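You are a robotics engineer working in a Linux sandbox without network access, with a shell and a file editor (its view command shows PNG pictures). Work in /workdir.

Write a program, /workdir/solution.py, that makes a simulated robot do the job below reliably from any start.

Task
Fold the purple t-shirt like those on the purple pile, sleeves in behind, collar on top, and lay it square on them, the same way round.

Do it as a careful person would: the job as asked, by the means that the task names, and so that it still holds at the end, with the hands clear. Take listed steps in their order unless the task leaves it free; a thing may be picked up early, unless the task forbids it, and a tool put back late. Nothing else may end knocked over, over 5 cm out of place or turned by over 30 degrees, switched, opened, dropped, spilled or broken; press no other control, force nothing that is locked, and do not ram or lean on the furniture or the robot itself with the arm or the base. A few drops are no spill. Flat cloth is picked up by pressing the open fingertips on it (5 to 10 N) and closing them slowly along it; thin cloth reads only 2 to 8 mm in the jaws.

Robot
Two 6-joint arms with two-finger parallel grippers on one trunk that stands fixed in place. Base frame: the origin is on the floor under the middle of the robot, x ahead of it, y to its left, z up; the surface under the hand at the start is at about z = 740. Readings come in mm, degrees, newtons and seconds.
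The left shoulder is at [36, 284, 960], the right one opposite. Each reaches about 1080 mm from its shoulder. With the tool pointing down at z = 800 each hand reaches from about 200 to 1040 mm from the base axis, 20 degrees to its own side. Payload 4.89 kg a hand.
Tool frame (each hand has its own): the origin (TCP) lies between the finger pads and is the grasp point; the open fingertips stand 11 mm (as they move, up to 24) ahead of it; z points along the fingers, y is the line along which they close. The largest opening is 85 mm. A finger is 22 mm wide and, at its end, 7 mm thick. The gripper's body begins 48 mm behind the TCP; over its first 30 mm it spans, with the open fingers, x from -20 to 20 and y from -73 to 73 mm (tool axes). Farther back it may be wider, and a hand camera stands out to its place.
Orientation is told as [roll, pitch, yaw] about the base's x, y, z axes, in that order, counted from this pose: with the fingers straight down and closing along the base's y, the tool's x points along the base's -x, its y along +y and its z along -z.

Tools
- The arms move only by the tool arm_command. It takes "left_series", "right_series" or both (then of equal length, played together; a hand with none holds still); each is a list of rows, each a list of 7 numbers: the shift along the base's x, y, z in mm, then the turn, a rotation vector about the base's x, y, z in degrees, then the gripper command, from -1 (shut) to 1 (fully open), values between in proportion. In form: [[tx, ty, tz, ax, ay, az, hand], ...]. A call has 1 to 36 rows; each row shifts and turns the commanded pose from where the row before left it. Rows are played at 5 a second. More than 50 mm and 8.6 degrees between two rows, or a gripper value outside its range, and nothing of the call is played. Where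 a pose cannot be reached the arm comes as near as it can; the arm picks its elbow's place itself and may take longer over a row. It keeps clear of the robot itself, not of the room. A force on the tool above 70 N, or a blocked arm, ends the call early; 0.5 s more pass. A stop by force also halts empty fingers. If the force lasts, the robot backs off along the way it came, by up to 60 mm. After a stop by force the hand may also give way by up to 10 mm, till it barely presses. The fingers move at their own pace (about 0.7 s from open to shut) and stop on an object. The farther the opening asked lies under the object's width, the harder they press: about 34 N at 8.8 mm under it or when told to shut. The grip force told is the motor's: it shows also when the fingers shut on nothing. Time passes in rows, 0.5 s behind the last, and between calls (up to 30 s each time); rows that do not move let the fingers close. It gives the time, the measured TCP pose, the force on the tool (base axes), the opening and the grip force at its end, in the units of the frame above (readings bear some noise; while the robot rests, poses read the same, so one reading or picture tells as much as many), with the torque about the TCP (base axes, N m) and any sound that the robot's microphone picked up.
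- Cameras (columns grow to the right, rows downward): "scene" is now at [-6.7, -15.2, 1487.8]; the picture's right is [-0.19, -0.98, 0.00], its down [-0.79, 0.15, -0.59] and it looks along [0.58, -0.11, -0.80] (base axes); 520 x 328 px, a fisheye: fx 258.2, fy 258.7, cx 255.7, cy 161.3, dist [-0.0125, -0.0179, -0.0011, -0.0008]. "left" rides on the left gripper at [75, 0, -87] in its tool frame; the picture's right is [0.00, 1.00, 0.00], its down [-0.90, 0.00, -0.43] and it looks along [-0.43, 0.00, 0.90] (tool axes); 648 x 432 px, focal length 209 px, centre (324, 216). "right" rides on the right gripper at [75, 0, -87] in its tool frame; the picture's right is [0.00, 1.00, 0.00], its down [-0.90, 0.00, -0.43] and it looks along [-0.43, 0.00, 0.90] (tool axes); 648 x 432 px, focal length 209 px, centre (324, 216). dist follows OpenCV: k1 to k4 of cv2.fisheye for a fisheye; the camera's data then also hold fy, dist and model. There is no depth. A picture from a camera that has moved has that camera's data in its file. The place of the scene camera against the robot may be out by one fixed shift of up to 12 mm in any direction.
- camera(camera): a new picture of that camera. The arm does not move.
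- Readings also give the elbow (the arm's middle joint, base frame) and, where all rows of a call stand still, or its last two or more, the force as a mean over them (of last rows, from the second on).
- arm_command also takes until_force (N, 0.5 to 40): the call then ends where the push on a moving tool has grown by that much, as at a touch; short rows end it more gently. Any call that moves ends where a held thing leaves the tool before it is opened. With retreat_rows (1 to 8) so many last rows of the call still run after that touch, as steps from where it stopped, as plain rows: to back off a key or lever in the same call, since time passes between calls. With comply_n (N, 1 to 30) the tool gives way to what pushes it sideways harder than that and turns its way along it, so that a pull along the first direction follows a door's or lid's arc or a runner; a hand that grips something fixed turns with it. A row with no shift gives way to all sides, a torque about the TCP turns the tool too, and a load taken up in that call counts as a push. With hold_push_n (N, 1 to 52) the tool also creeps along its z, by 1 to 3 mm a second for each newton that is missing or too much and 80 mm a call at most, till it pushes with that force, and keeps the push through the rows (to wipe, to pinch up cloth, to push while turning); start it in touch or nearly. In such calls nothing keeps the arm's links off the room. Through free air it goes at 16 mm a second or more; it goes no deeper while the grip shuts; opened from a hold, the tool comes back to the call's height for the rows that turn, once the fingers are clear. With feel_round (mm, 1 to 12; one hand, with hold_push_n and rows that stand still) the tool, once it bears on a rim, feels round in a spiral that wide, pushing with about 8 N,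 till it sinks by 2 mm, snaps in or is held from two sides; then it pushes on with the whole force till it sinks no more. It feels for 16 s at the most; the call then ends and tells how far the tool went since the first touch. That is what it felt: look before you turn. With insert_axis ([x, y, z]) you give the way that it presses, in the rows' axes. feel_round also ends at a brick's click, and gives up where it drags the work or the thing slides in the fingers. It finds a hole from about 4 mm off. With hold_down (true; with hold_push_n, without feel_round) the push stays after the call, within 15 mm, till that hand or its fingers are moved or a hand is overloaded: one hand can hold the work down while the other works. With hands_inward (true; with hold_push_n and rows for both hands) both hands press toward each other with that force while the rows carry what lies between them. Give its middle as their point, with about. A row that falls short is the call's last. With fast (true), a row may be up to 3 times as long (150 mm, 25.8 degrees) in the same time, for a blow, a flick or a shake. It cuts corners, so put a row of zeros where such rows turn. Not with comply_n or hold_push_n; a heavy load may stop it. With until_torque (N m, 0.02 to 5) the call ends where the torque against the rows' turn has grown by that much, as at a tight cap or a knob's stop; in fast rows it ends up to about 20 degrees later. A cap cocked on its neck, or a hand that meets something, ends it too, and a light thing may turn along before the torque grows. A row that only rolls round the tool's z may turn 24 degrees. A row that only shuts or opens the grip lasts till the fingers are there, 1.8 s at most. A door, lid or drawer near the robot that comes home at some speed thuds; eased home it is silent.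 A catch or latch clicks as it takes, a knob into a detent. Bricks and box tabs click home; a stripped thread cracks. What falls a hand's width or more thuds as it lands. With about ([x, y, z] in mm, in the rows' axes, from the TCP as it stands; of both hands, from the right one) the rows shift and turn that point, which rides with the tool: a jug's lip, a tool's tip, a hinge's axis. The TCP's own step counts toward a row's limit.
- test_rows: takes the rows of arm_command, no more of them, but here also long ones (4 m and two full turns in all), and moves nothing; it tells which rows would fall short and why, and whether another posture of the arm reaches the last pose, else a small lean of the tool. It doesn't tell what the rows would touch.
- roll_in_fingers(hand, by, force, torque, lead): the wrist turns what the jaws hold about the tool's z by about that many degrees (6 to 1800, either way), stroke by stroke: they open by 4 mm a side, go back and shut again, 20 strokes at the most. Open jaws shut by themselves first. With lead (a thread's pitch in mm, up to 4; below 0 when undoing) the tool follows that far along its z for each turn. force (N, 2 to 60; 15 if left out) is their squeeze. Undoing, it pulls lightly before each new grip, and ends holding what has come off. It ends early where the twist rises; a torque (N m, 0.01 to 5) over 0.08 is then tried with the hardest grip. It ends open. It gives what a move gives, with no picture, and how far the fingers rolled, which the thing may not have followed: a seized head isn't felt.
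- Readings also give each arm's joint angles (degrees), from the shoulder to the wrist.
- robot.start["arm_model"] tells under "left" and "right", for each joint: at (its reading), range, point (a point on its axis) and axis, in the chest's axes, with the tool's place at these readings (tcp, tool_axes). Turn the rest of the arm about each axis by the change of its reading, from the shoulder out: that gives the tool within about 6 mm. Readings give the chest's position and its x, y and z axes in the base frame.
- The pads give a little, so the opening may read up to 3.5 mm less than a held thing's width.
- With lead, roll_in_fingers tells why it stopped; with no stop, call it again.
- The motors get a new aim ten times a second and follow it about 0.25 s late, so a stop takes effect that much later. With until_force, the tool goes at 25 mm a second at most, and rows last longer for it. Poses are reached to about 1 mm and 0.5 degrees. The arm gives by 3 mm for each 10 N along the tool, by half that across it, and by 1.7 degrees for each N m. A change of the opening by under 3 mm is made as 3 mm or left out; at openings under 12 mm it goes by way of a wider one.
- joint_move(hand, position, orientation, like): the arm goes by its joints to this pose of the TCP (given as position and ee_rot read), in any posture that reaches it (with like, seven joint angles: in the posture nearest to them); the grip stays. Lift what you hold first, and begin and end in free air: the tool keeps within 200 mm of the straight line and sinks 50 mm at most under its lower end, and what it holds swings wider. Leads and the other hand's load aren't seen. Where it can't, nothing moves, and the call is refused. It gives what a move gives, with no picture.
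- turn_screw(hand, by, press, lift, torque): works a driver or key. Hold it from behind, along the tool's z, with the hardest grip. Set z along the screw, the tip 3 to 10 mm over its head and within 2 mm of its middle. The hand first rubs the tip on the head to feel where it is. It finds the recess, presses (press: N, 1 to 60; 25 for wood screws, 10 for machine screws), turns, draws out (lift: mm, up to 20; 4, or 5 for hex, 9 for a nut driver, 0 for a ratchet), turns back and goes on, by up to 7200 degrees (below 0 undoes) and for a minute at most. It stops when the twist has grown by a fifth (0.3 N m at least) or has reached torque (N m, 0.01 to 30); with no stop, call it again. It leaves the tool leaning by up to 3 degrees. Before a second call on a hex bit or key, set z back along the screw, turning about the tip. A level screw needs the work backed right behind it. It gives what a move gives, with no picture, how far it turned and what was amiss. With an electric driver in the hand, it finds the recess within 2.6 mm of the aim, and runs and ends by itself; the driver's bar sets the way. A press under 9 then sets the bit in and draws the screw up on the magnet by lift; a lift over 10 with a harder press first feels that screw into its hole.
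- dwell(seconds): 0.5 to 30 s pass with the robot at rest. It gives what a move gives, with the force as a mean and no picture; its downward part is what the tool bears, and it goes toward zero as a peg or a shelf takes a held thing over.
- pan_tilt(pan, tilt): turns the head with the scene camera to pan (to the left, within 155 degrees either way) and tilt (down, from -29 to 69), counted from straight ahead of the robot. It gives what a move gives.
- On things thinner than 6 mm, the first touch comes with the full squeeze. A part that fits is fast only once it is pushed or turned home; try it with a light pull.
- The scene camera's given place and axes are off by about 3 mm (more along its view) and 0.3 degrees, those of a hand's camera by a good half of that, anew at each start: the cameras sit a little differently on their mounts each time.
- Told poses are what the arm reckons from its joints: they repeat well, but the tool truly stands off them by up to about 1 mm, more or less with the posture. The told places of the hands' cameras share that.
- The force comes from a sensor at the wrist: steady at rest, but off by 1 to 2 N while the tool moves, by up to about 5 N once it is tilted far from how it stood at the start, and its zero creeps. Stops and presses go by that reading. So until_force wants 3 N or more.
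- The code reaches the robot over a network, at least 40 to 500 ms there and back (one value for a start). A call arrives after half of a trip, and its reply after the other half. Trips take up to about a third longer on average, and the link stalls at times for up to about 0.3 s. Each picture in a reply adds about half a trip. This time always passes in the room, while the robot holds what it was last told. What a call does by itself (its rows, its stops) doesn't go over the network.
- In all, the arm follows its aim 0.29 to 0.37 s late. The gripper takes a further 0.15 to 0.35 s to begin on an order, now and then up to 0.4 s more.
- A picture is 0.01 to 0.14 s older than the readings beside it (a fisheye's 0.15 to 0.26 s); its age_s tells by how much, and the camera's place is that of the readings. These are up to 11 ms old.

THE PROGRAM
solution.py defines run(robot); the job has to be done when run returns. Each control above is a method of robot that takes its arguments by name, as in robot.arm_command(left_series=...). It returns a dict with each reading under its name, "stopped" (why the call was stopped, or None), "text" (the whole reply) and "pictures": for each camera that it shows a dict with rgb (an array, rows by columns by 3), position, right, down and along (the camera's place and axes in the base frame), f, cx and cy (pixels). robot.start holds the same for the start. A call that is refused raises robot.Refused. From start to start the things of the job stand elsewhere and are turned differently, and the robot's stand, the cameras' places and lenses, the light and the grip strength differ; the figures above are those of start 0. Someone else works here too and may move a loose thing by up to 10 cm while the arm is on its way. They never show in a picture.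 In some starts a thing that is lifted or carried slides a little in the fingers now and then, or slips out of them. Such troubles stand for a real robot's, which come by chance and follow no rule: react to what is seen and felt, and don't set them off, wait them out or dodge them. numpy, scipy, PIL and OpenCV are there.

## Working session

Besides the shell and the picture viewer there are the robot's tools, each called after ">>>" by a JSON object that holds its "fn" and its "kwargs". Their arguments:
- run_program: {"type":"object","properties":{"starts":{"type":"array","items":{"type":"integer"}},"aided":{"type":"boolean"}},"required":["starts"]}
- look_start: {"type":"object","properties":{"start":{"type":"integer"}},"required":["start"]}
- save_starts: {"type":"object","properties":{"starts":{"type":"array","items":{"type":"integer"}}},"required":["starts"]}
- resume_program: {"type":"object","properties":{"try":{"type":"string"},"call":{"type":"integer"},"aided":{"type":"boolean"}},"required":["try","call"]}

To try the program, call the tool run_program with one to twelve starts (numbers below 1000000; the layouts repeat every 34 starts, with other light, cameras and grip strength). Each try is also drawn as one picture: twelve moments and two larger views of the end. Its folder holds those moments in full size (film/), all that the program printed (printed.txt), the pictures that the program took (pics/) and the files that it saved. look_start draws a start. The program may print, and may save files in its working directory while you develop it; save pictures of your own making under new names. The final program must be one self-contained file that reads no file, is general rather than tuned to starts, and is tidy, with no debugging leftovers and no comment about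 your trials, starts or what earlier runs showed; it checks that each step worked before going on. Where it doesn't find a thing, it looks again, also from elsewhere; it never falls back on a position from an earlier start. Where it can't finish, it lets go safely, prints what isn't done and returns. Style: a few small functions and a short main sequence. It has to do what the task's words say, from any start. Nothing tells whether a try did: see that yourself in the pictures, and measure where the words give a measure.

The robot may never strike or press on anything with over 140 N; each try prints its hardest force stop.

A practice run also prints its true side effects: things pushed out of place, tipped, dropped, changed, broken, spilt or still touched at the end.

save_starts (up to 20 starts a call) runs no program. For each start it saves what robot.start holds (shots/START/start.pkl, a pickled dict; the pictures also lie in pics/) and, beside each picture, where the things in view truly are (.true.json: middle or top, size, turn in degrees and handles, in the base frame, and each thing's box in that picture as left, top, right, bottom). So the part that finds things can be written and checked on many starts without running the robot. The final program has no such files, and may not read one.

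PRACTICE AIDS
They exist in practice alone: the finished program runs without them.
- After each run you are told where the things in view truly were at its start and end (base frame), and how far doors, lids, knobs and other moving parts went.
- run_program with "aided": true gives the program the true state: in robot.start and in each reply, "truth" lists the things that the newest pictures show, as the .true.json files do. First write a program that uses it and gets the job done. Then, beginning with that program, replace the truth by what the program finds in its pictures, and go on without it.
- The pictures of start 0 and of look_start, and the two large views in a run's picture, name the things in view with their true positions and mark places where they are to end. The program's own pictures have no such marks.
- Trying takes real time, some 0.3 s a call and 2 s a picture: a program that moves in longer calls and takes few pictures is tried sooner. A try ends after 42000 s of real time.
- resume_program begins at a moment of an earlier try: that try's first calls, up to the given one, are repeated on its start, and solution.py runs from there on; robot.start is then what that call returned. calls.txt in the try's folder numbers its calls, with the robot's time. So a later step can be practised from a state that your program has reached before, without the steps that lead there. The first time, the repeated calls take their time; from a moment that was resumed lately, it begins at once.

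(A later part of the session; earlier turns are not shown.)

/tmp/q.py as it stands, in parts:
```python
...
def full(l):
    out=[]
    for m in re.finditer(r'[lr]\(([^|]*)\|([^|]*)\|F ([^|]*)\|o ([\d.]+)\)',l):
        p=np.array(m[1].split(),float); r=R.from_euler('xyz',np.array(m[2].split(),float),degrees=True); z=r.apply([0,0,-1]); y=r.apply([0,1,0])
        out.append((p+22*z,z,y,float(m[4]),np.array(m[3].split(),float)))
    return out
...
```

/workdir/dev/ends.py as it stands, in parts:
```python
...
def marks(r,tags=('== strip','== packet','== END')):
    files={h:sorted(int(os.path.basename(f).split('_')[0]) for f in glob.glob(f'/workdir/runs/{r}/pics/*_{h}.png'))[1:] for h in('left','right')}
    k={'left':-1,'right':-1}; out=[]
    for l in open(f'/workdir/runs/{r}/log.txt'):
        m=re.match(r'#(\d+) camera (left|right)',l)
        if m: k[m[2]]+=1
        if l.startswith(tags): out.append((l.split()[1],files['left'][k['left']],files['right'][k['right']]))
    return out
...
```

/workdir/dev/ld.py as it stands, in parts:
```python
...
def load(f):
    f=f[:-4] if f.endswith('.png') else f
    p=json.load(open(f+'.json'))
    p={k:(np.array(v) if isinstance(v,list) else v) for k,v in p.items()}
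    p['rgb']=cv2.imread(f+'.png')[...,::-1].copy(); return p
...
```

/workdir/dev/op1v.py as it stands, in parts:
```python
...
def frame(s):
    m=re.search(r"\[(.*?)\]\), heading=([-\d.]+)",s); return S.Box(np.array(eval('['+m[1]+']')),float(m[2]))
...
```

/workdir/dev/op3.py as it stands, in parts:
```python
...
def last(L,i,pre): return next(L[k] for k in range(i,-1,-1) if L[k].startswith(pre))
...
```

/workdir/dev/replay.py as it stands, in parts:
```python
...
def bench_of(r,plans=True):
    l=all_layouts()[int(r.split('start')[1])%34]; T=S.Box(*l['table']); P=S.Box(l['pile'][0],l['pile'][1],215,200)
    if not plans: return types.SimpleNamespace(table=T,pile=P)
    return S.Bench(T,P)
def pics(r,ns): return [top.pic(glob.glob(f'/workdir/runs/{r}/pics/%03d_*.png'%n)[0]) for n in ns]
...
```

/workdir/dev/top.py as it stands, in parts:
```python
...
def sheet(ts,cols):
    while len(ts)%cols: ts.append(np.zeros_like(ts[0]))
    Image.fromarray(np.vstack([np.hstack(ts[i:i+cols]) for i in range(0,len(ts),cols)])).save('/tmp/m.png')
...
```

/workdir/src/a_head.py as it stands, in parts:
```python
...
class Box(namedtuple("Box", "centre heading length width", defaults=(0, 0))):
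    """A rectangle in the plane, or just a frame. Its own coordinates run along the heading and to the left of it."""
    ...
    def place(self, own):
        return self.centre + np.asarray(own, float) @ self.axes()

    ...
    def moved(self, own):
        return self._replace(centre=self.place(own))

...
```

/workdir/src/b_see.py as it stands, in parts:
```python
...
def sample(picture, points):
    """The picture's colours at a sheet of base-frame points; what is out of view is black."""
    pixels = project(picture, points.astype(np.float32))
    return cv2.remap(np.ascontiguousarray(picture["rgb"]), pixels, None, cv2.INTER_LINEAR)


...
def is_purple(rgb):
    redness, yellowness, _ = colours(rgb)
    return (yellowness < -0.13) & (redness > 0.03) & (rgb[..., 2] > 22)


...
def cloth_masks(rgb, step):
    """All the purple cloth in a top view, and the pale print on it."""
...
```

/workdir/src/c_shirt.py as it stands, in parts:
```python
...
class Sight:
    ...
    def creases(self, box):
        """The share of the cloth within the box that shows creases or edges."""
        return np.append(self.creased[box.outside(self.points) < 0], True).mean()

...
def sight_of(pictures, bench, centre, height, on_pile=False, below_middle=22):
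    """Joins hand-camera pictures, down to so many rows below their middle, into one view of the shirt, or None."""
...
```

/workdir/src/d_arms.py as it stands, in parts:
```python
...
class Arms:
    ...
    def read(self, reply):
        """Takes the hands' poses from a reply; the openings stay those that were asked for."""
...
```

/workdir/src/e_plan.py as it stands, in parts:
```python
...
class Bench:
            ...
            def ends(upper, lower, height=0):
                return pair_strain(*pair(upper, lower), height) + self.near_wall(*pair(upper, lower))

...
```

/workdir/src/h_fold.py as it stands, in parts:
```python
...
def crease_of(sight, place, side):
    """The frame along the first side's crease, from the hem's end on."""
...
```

View /tmp/m.png

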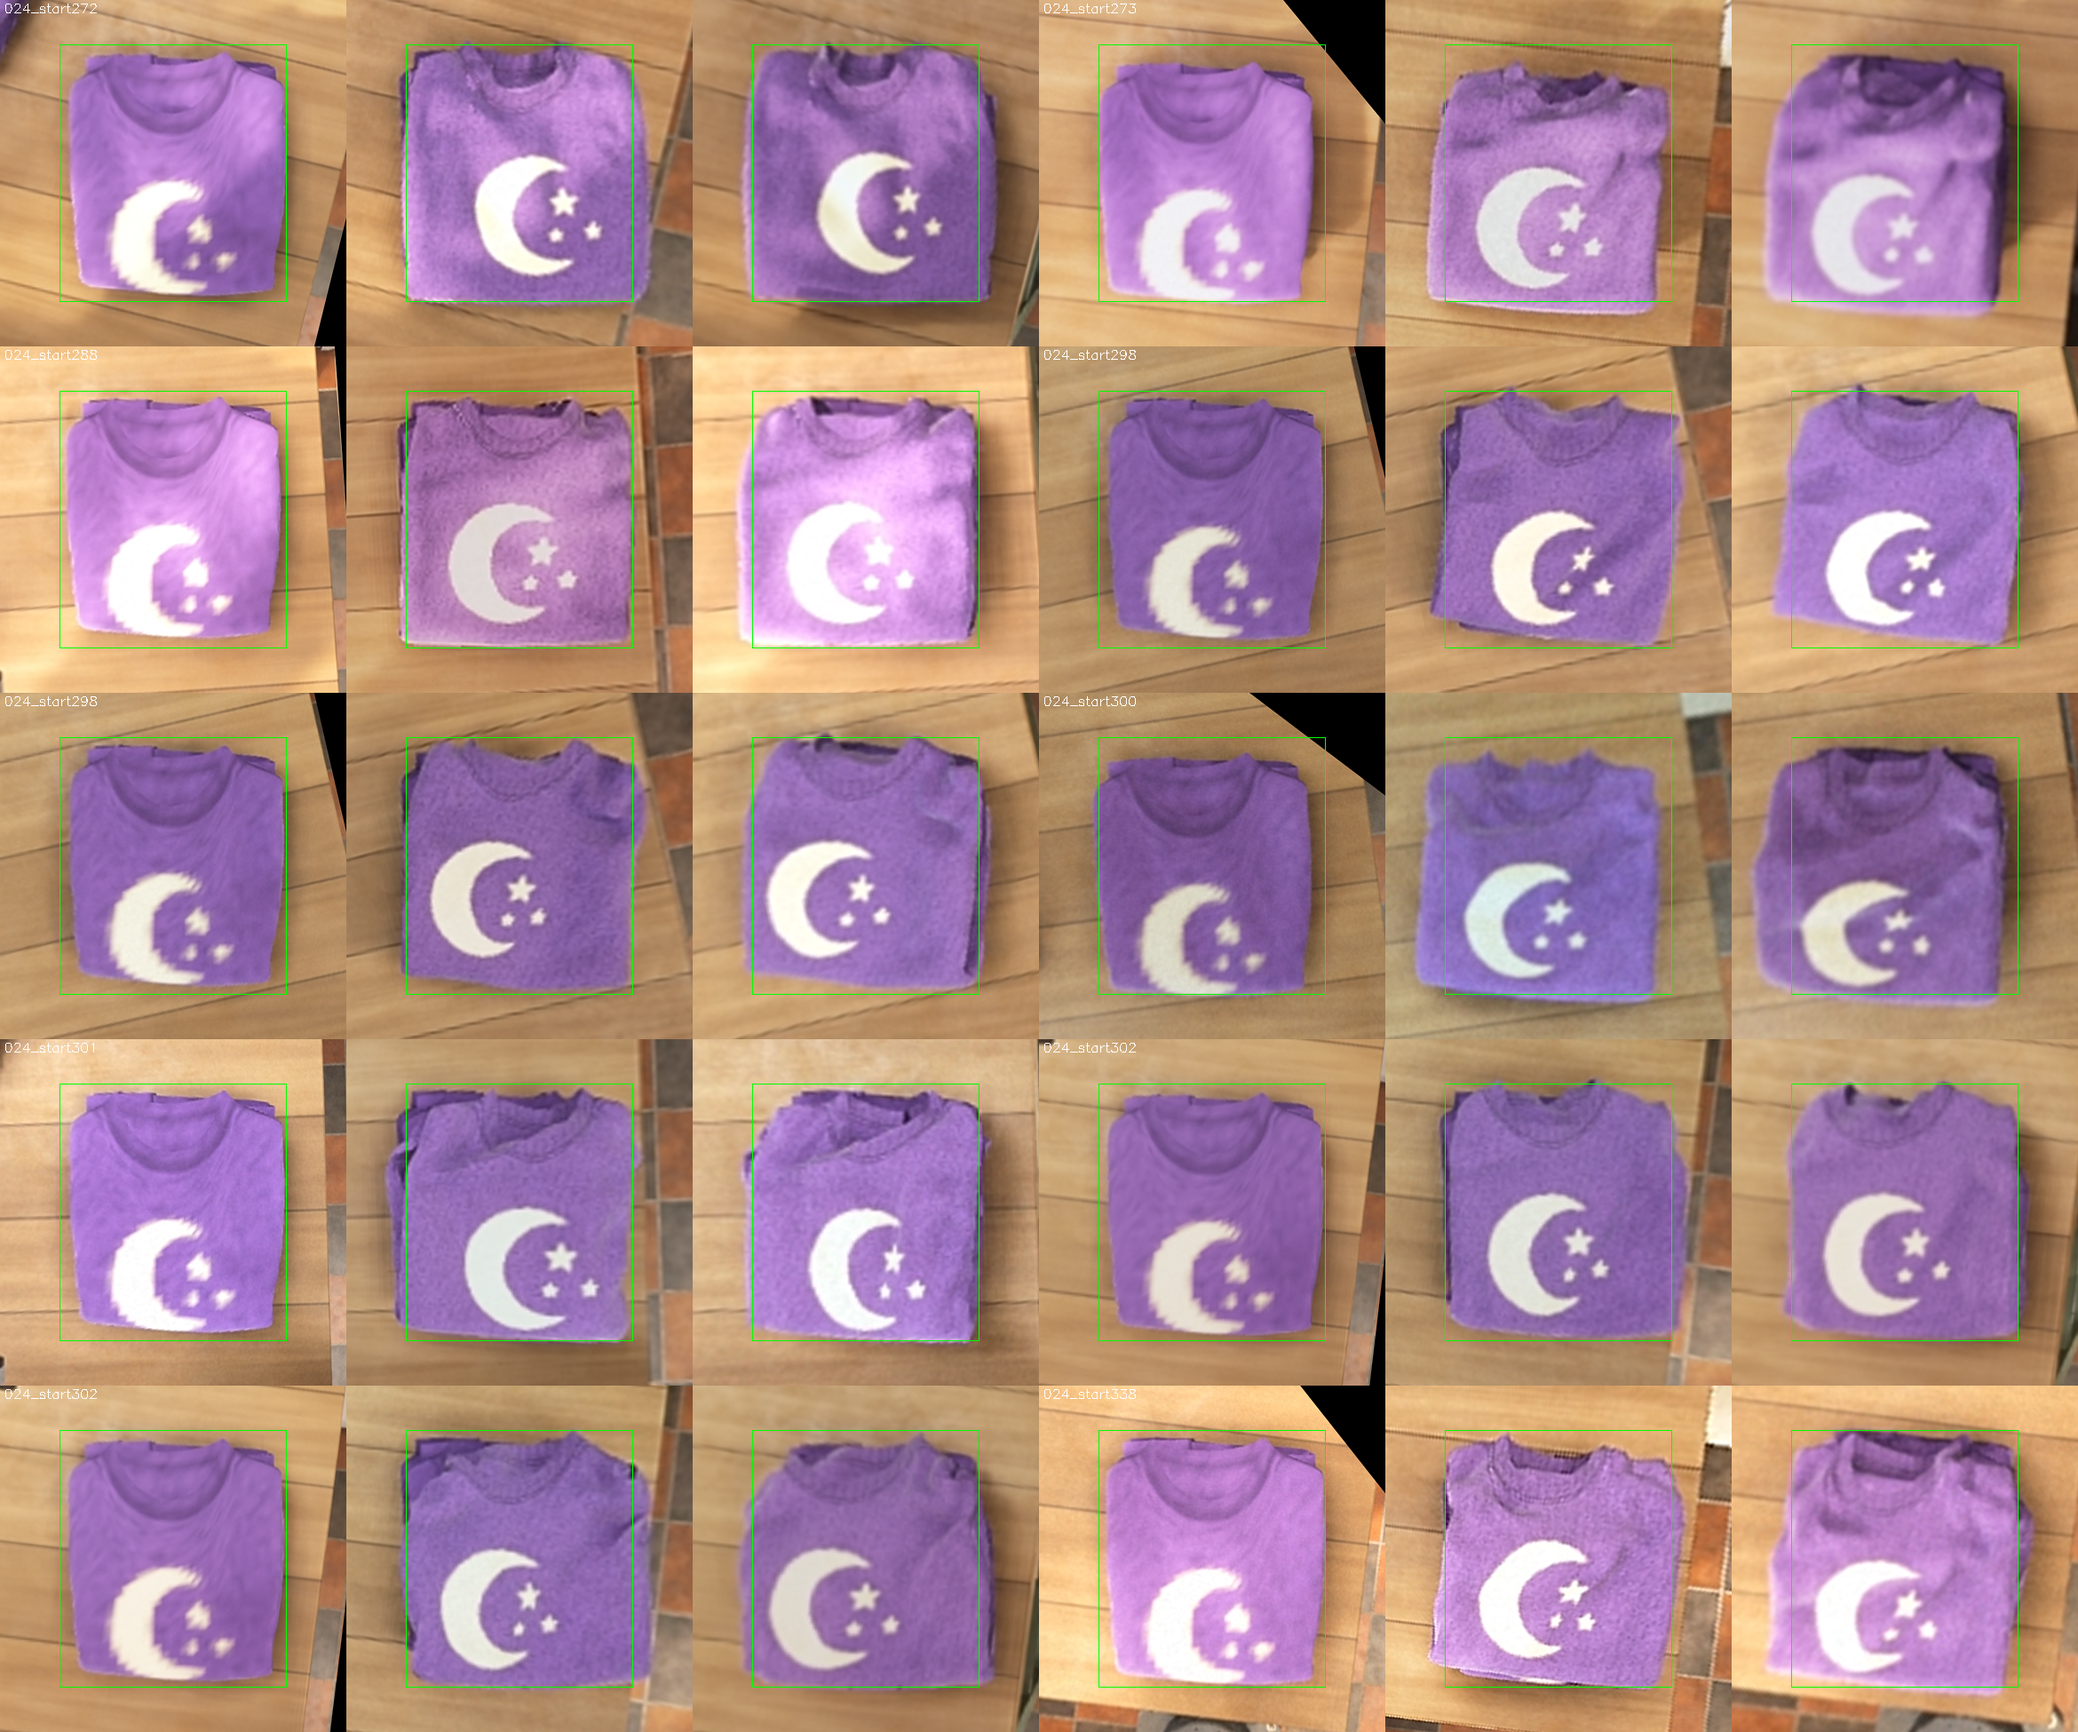

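```bash
cd /workdir; grep "^     T" runs/024_start288/log.txt | tail -1; ls shots | head -3; python3 -c "
import json,glob
f=sorted(glob.glob('shots/*/pics/*scene.true.json'))[0]; print(json.dumps(json.load(open(f)))[:3000])"
```

```text
     T 716 -47 793 | 704 -142 789 | 667 -52 794 | 628 -101 808 N 720 -75 784 {'centre': [624.0, -64.0, 794.0], 'corners': [[509.0, -160.0, 788.0], [731.0, -169.0, 792.0], [745.0, 11.0, 784.0], [526.0, 52.0, 788.0]], 'top_z': 817.0, 'lies_open': 0.27}
0
1
10
{"time_s": 0.0, "things": [{"name": "purple t-shirt", "centre": [530.0, -15.0, 766.0], "corners": [[432.0, 22.0, 750.0], [520.0, -133.0, 760.0], [671.0, -9.0, 746.0], [468.0, 87.0, 747.0]], "top_z": 822.0, "own_corners": [[435.0, 20.0, 742.0], [568.0, -80.0, 742.0], [583.0, -57.0, 756.0], [497.0, 57.0, 741.0]], "lies_open": 0.2, "neck": [645.0, -64.0, 748.0], "box": [199, 138, 261, 195]}, {"name": "folded purple t-shirt", "centre": [500.0, -315.0, 771.0], "size": [215.0, 244.0, 21.0], "yaw": -76.0, "tilt": 0, "foot_top_z": [761.0, 781.0], "box": [275, 130, 349, 191]}, {"name": "folded purple t-shirt", "centre": [511.0, -302.0, 750.0], "size": [215.0, 244.0, 21.0], "yaw": -78.0, "tilt": 0, "foot_top_z": [738.0, 762.0], "box": [272, 145, 344, 192]}]}
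```

```bash
cd /workdir; cat dev/op1v.py; cat dev/marks.py; cat dev/zoom.py
```

```text
"""python3 dev/op1v.py COLS RUNGLOB...: state before the first fold with the grips (above), and its result (below), in the shirt's frame"""
import sys,glob,os,re; sys.path[:0]=['/workdir/dev','/workdir']
from op3 import *
import top,ends,cv2
def rect(d,n,F,side,a,b,z,k):
    A,B=np.mgrid[a[0]:a[1]:-k,b[0]:b[1]:-k]; xy=F.place(np.dstack([A,B*side])); pts=np.dstack([xy,np.full(A.shape,z)]).astype(np.float32)
    ps=[top.pic(glob.glob(f'{d}/pics/%03d_*.png'%m)[0]) for m in n]; vs=[cv2.remap(p['rgb'],S.project(p,pts),None,cv2.INTER_CUBIC) for p in ps]
    w=np.linalg.norm(xy-ps[0]['position'][:2],axis=-1)<np.linalg.norm(xy-ps[1]['position'][:2],axis=-1)
    for i in (0,1):
        m=S.is_purple(vs[i]); mu=np.median(vs[i][m],0) if m.any() else 128; vs[i]=np.uint8(np.clip((vs[i]/mu*(130,90,190)-(130,90,190))*1.8+(130,90,190),0,255))
    return np.ascontiguousarray(np.where(w[...,None],vs[0],vs[1]))
def frame(s):
    m=re.search(r"\[(.*?)\]\), heading=([-\d.]+)",s); return S.Box(np.array(eval('['+m[1]+']')),float(m[2]))
if __name__=='__main__':
  ts=[]; cols=int(sys.argv[1]); k=560*cols/1800
  for g in sys.argv[2:]:
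   for d in sorted(glob.glob(f'/workdir/runs/{g}')):
    r=os.path.basename(d); L=open(d+'/log.txt').read().split('\n'); T=('== LOOK','== crease'); M=ends.marks(r,T); I=[i for i,l in enumerate(L) if l.startswith(T)]
    for q,(i,m) in enumerate(zip(I,M)):
        if m[0]!='crease' or M[q-1][0]!='LOOK': continue
        pl=last(L,i,'== plan'); side=int(re.search(r"\) (-?1) \[",pl)[1]); F=frame(L[I[q-1]]); j=next(x for x in range(i,0,-1) if L[x].startswith('== op1 reads')); H,o,_=hands(last(L,j,'#'))
        v=rect(d,M[q-1][1:],F,-side,(510,-50),(280,-280),745,k)
        for h in F.own(H): cv2.circle(v,(int((280+h[1]*side)/k),int((510-h[0])/k)),4,(255,255,0),2)
        w=rect(d,m[1:],frame(pl),side,(510,-50),(330,-230),745,k); n=nxt(L,i+1,'== grips',4) or nxt(L,i+1,'== TROUBLE',4)
        cv2.putText(v,f"{r[9:]} {pl.split('[')[-1][1]}{side} c{float(pl.split()[2]):.0f} {L[j][12:]}",(4,14),0,0.45,(0,0,0),2); cv2.putText(w,'ok' if n and 'grips' in L[n] else 'REJECTED',(4,14),0,0.5,(0,0,0),2); ts.append(np.vstack([v,w]))
  top.sheet(ts,cols)
"""python3 dev/marks.py COLS TAG[,TAG] RUNGLOB... : zoomed views at every log mark (crease, strip, packet, END, LOOK)"""
import sys,glob,os; sys.path[:0]=['/workdir/dev','/workdir']
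import zoom,top,ends,numpy as np
cols=int(sys.argv[1]); tags=sys.argv[2].split(','); ts=[]
P={'crease':(0,745,300),'strip':(0,748,270),'packet':(1,760,170),'END':(1,795,170),'LOOK':(0,745,320),'pile':(1,775,170)}
for g in sys.argv[3:]:
    for d in sorted(glob.glob('/workdir/runs/'+g)):
        r=os.path.basename(d)
        for t,a,b in ends.marks(r,tuple('== '+t for t in tags)):
            i,z,half=P[t]; ts.append(zoom.zoom(r,(a,b)[i],z,half,1560//cols))
top.sheet(ts,cols)
"""python3 dev/zoom.py RUN:n[l|r][@z] ... : single-camera rectified zooms"""
import sys,re,glob; sys.path[:0]=['/workdir/dev','/workdir']; import top,numpy as np,cv2,solution as S
def zoom(run,n,z=None,half=170,size=470):
    f=glob.glob(f'/workdir/runs/{run}/pics/%03d_*.png'%n)[0]; p=top.pic(f); z=z or 760
    c=np.array(p['position'][:2])+np.array(p['along'][:2])*250
    grid=S.Grid(c,500,5.); m=S.morph(S.is_purple(grid.view(p,z)),cv2.MORPH_OPEN,2)
    c=grid.points[min(S.blobs(m,300),key=lambda k:np.linalg.norm(grid.points[k].mean(0)-c))].mean(0)
    grid=S.Grid(c,half,2*half/size); v=np.ascontiguousarray(grid.view(p,z)[:size,:size].transpose(1,0,2)[::-1,::-1])
    v=np.uint8(np.clip((v/255.)**1.3*1.15,0,1)*255); cv2.putText(v,f'{run} {n}',(4,14),0,0.5,(255,255,255),1); return v
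if __name__=='__main__':
    ts=[]; cols=int(sys.argv[1])
    for a in sys.argv[2:]:
        run,ns=a.split(':')
        for q in ns.split(','):
            m=re.match(r'(\d+)(?:@(\d+))?(?:/(\d+))?',q); ts.append(zoom(run,int(m[1]),m[2] and int(m[2]),int(m[3] or 170),1900//cols))
    top.sheet(ts,cols)
```

```bash
cd /workdir; rm -f /tmp/m.png; python3 dev/op1v.py 7 024_start304 024_start338 024_start296 024_start301 024_start272 024_start288 024_start298
```

```text
(no output)
```

View /tmp/m.png

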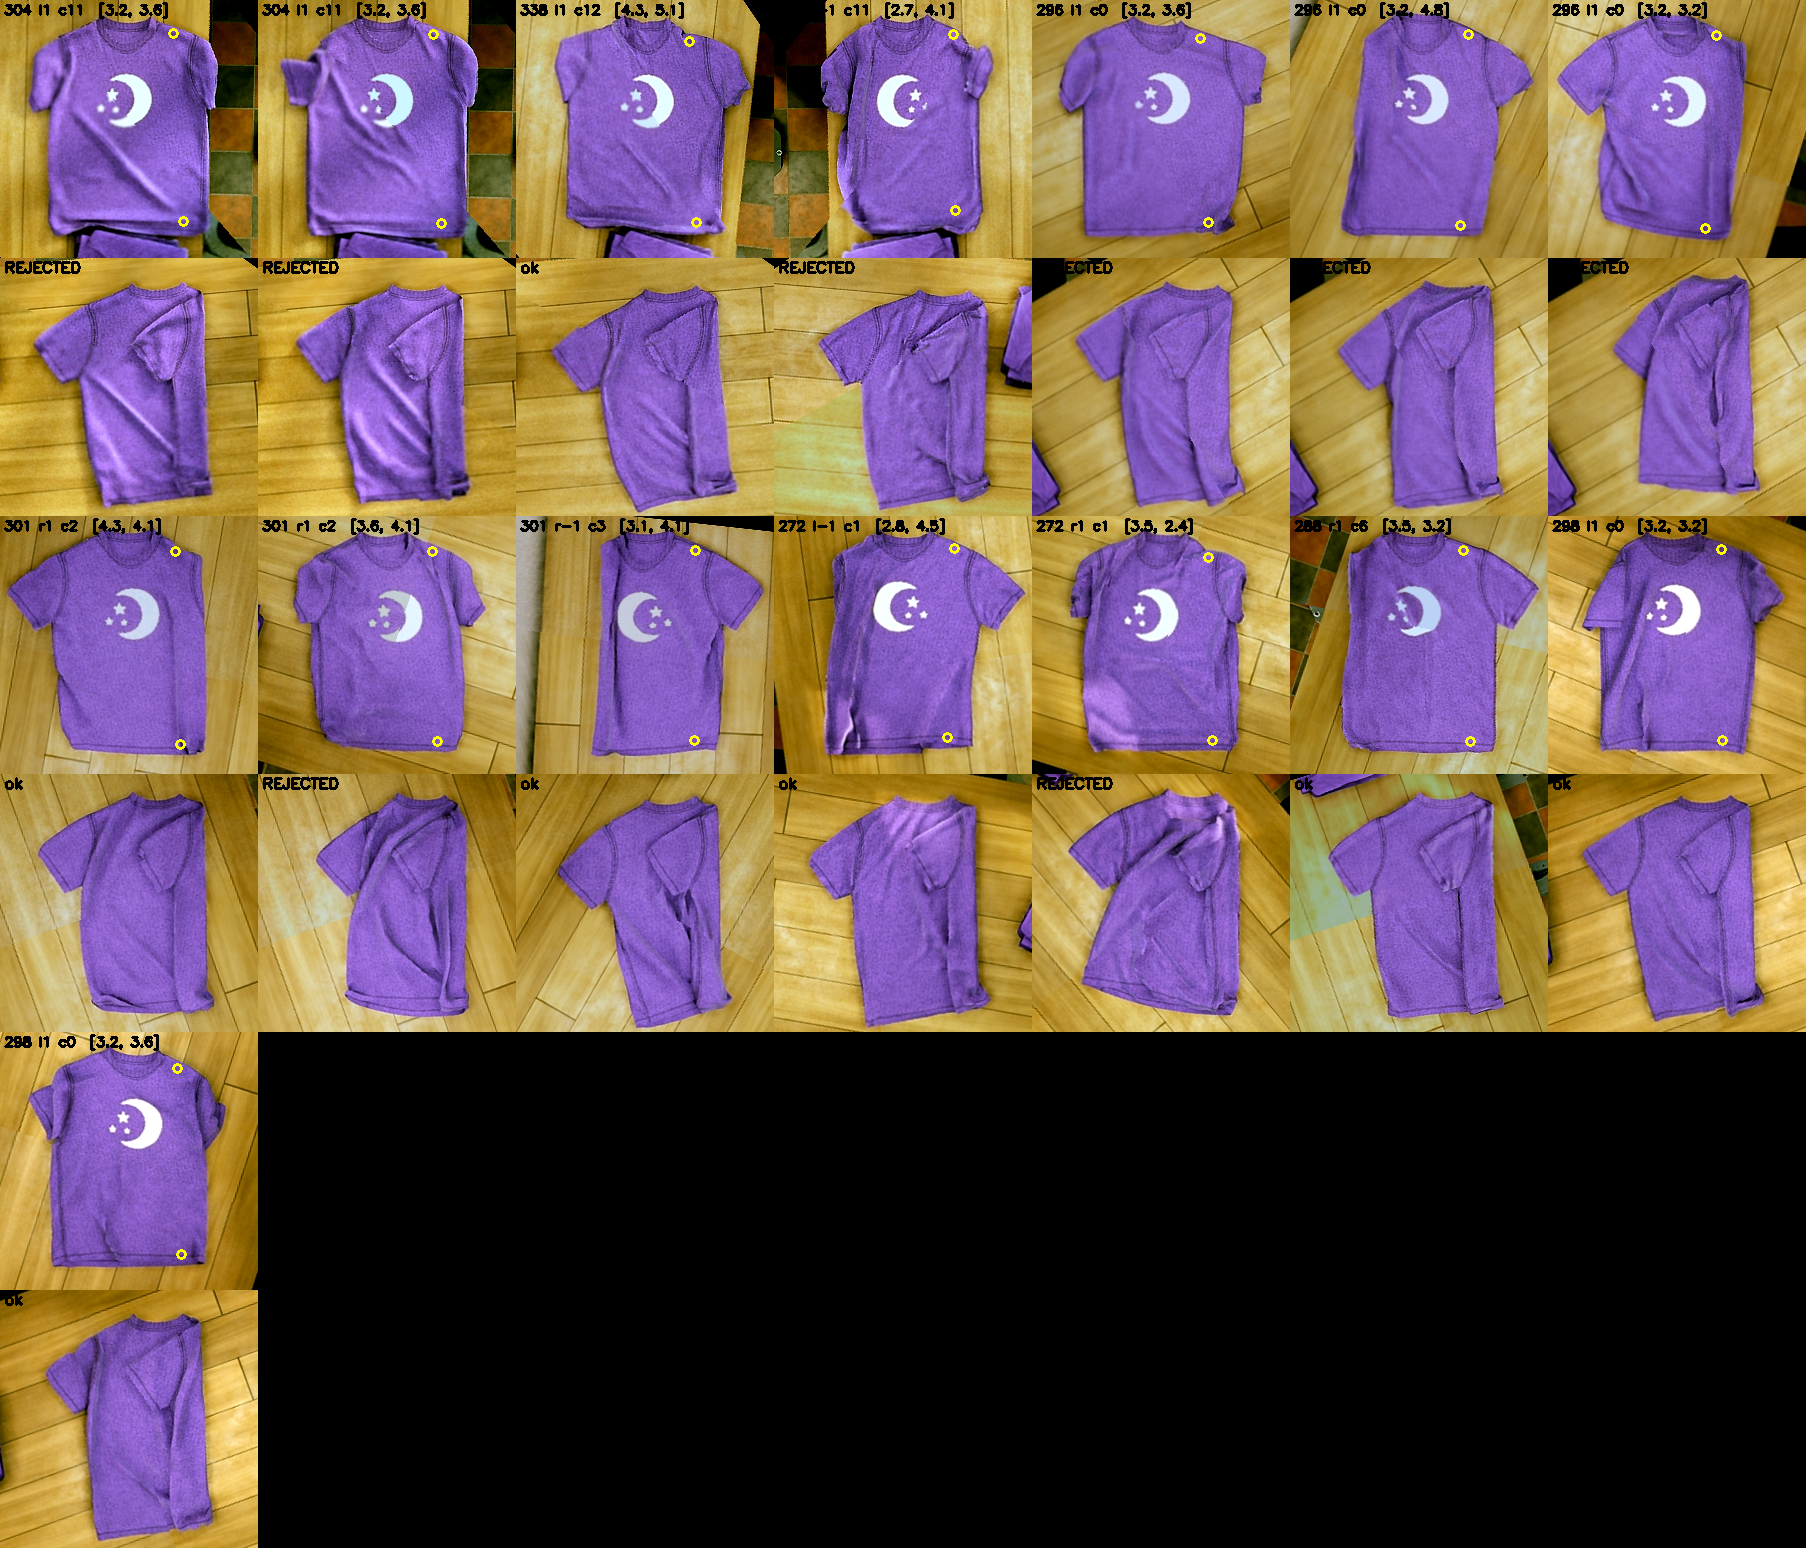

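```bash
cd /workdir; cat dev/replay.py; cat dev/top.py | head -30; head -20 dev/op3.py; ls runs | grep -c . ; ls runs | cut -c1-3 | uniq -c
```

```text
"""python3 dev/replay.py RUNGLOB...: offline decisions at each LOOK, and print pixels at each hang"""
import sys,glob,os,re; sys.path[:0]=['/workdir/dev','/workdir/mock','/workdir']
import top,ends,numpy as np,solution as S,types
from layouts import all_layouts
from multiprocessing import Pool
def bench_of(r,plans=True):
    l=all_layouts()[int(r.split('start')[1])%34]; T=S.Box(*l['table']); P=S.Box(l['pile'][0],l['pile'][1],215,200)
    if not plans: return types.SimpleNamespace(table=T,pile=P)
    return S.Bench(T,P)
def pics(r,ns): return [top.pic(glob.glob(f'/workdir/runs/{r}/pics/%03d_*.png'%n)[0]) for n in ns]
def one(r):
    out=[]; S.say=lambda *a:out.append(' '.join(map(str,a))); b=bench_of(r); L=open(f'/workdir/runs/{r}/log.txt').read()
    if b.park and 'pushed' in L.split('== LOOK')[0]: b.plan_round(b.park)
    txt=f'{r} plans '+str({k[0][0]+str(k[1]):round(float(v[0]),1) for k,v in b.plans.items()})
    for t,a,c in ends.marks(r,('== LOOK',)):
        ps=pics(r,(a,c)); s=S.sight_of(ps,b,np.mean([p['position'][:2] for p in ps],0),4)
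        if not s: continue
        f=s.fit(); txt+=f'\n {a} area {s.area/1000:.0f} print {s.print_area:.0f} chest {bool(s.chest)}'
        for side in (1,-1) if s.chest and s.area>115000 else ():
            out.clear(); g=S.side_grips(s,f,side,1.15,0); txt+=' | '+out[0][5:].replace('0.','.')
            for hands in (S.HANDS,S.HANDS[::-1]) if g else ():
                G=dict(zip(hands,g[1])); sp=[G[h].spot for h in S.HANDS]; txt+=' %s %.1f+%.1f+%.1f'%(hands[0][0],S.pair_strain(*sp),b.near_wall(*sp)/2,b.drawback(hands[0],[side]))
    return txt
if __name__=='__main__':
    np.set_printoptions(suppress=True,precision=2,linewidth=200)
    for t in Pool(2).map(one,[os.path.basename(d) for g in sys.argv[1:] for d in sorted(glob.glob('/workdir/runs/'+g))]): print(t)
"""top views of a run: python3 dev/top.py RUN  -> /tmp/m.png (each hand-camera look, rectified)"""
import sys,glob,json,os,re,numpy as np,cv2
from PIL import Image
sys.path.insert(0,'/workdir'); import solution as S
def pic(f):
    d=json.load(open(f[:-4]+'.json')); d['rgb']=np.array(Image.open(f).convert('RGB')); return d
def tiles(run,half=300,step=1.5,last=None):
    fs=sorted(glob.glob(f'/workdir/runs/{run}/pics/*_left.png')); out=[]
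    for f in fs[-last:] if last else fs:
        n=int(os.path.basename(f)[:3]); g=f.replace('%03d_left'%n,'%03d_right'%(n+1))
        if not os.path.exists(g): continue
        ps=[pic(f),pic(g)]
        c=np.mean([p['position'][:2] for p in ps],0)
        grid=S.Grid(c,500,5.); m=S.morph(S.is_purple(grid.view(ps[0],750))&S.is_purple(grid.view(ps[1],750)),cv2.MORPH_OPEN,2)
        b=S.blobs(m,50)
        if b: c=grid.points[min(b,key=lambda k:np.linalg.norm(grid.points[k].mean(0)-c))].mean(0)
        grid=S.Grid(c,half,step); z=790 if f==fs[-1] and len(sys.argv)>3 else 748
        vs=[grid.view(p,z) for p in ps]; w=np.linalg.norm(grid.points-ps[0]['position'][:2],axis=-1)<np.linalg.norm(grid.points-ps[1]['position'][:2],axis=-1)
        v=np.where(w[...,None],vs[0],vs[1]); v=np.ascontiguousarray(v.transpose(1,0,2)[::-1,::-1])
        cv2.putText(v,f'{run} {n}',(4,14),0,0.45,(255,255,255),1); out.append(v)
    return out
def sheet(ts,cols):
    while len(ts)%cols: ts.append(np.zeros_like(ts[0]))
    Image.fromarray(np.vstack([np.hstack(ts[i:i+cols]) for i in range(0,len(ts),cols)])).save('/tmp/m.png')
if __name__=='__main__':
    sheet(tiles(sys.argv[1],step=1.2),3)
import glob,re,sys
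sys.path[:0]=['/workdir']
import numpy as np,solution as S
from scipy.spatial.transform import Rotation as R
def hands(l):
    P=re.findall(r'[lr]\((.*?)\|(.*?)\|F.*?\|o ([-\d.]+)\)',l)
    return [np.array(p.split(),float)+22*R.from_euler('xyz',np.array(r.split(),float),degrees=True).apply([0,0,-1]) for p,r,_ in P],[float(o) for *_,o in P],[R.from_euler('xyz',np.array(r.split(),float),degrees=True).apply([0,0,-1]) for _,r,_ in P]
def truth(l):
    a,b=l.strip()[2:].split(' N '); return np.array([q.split() for q in a.split('|')],float),np.array(b.split()[:3],float),eval('{'+l.split('{',1)[1])
def box(s):
    m=re.search(r"\[(.*?)\]\), heading=([-\d.]+), length=([\d.]+), width=([\d.]+)",s); return S.Box(np.array(eval('['+m[1]+']')),float(m[2]),float(m[3]),float(m[4]))
def last(L,i,pre): return next(L[k] for k in range(i,-1,-1) if L[k].startswith(pre))
def nxt(L,i,pre,n=60): return next((k for k in range(i,min(i+n,len(L))) if L[k].startswith(pre)),None)
if __name__=='__main__':
  for g in sys.argv[1:]:
   for f in sorted(glob.glob(f'/workdir/runs/{g}/log.txt')):
    L=open(f).read().split('\n')
    for i,l in enumerate(L):
        if not l.startswith('== strip'): continue
        j=nxt(L,i+1,'==')
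140
      1 004
      3 005
      4 006
     12 007
     12 008
      1 009
      1 010
      1 011
     12 012
     12 013
      1 014
      1 015
      8 016
      8 017
      8 018
      8 019
      5 020
      8 021
     10 022
     12 023
     12 024
```

```bash
cd /workdir; cat > dev/dog.py <<'EOF'
"""dataset of first folds (before, after) with DoG fields -> /tmp/dog.pkl"""
import sys,glob,os,re,pickle; sys.path[:0]=['/workdir/dev','/workdir/mock','/workdir']
import top,ends,numpy as np,cv2,solution as S
from replay import bench_of,pics
from op1v import frame
from op3 import last,nxt
from multiprocessing import Pool
def one(r):
    d='/workdir/runs/'+r; L=open(d+'/log.txt').read().split('\n'); T=('== LOOK','== crease'); M=ends.marks(r,T); I=[i for i,l in enumerate(L) if l.startswith(T)]; out=[]
    for q,(i,m) in enumerate(zip(I,M)):
        if m[0]!='crease' or M[q-1][0]!='LOOK': continue
        pl=last(L,i,'== plan'); side=int(re.search(r"\) (-?1) \[",pl)[1])
        j=next((x for x in range(i,len(L)) if L[x].startswith('== LOOK')),len(L))
        out.append(dict(run=r,before=M[q-1][1:],after=m[1:],side=side,F=tuple(frame(L[I[q-1]])),place=tuple(frame(pl)),then=[l for l in L[i:j] if l.startswith('==')]))
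    return out
if __name__=='__main__':
    R=sum(Pool(2).map(one,[os.path.basename(d) for g in sys.argv[1:] for d in sorted(glob.glob('/workdir/runs/'+g))]),[])
    pickle.dump(R,open('/tmp/dog.pkl','wb')); print(len(R))
EOF
python3 dev/dog.py '021_*' '022_*' '023_*' '024_*'
cat > /tmp/d2.py <<'EOF'
import sys,pickle; sys.path[:0]=['/workdir/dev','/workdir/mock','/workdir']
import top,numpy as np,cv2,solution as S
from replay import bench_of,pics
from op1v import rect
from multiprocessing import Pool
R=pickle.load(open('/tmp/dog.pkl','rb'))
def fields(ps,F,side):
    A,B=np.mgrid[510:-50:-2.5,330:-230:-2.5]; xy=F.place(np.dstack([A,B*side])); pts=np.dstack([xy,np.full(A.shape,744)]).astype(np.float32)
    out=[]
    for p in ps:
        rgb=S.sample(p,pts); cloth,pale=S.cloth_masks(rgb,2.5); plain=S.is_purple(rgb)&cloth&~pale
        out.append((rgb,plain))
    w=np.linalg.norm(xy-ps[0]['position'][:2],axis=-1)<np.linalg.norm(xy-ps[1]['position'][:2],axis=-1)
    return out,w,A,B
def one(e):
    b=bench_of(e['run'],False); place=S.Box(*e['place']); side=e['side']; ps=pics(e['run'],e['after'])
    s=S.sight_of(ps,b,place.place((230,50*side)),4); e['area']=s.area
    try: crease=S.crease_of(s,place,side)
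    except S.Trouble: crease=place.moved((0,-120*side))
    e['crease']=tuple(crease); e['f']=fields(ps,crease.moved((0,104*side)),side); e['val']=s.creases(S.Box(crease.place((230,195*side)),crease.heading,380,70))
    e['g']=fields(pics(e['run'],e['before']),S.Box(*e['F']),side)
    return e
R=Pool(2).map(one,R); pickle.dump(R,open('/tmp/dog2.pkl','wb'))
R.sort(key=lambda e:e['val']); ts=[]
for k,e in enumerate(R):
    (a,b),w,_,_=e['f']; v=np.ascontiguousarray(np.where(w[...,None],a[0],b[0])); m=np.median(v[a[1]],0); v=np.uint8(np.clip((v/m*(130,90,190)-(130,90,190))*1.6+(130,90,190),0,255))[:,10:-30].copy()
    t=' '.join(e['then']); tag='E' if 'END' in t else 'P' if 'packet' in t else 'S' if 'strip' in t else 'x'
    cv2.putText(v,f"{k} {e['run'][9:]} {e['val']:.2f} {tag} {e['area']/1000:.0f}",(2,12),0,0.42,(0,0,0),1); ts.append(v)
top.sheet(ts,11)
EOF
rm -f /tmp/m.png; python3 /tmp/d2.py
```

```text
74
```

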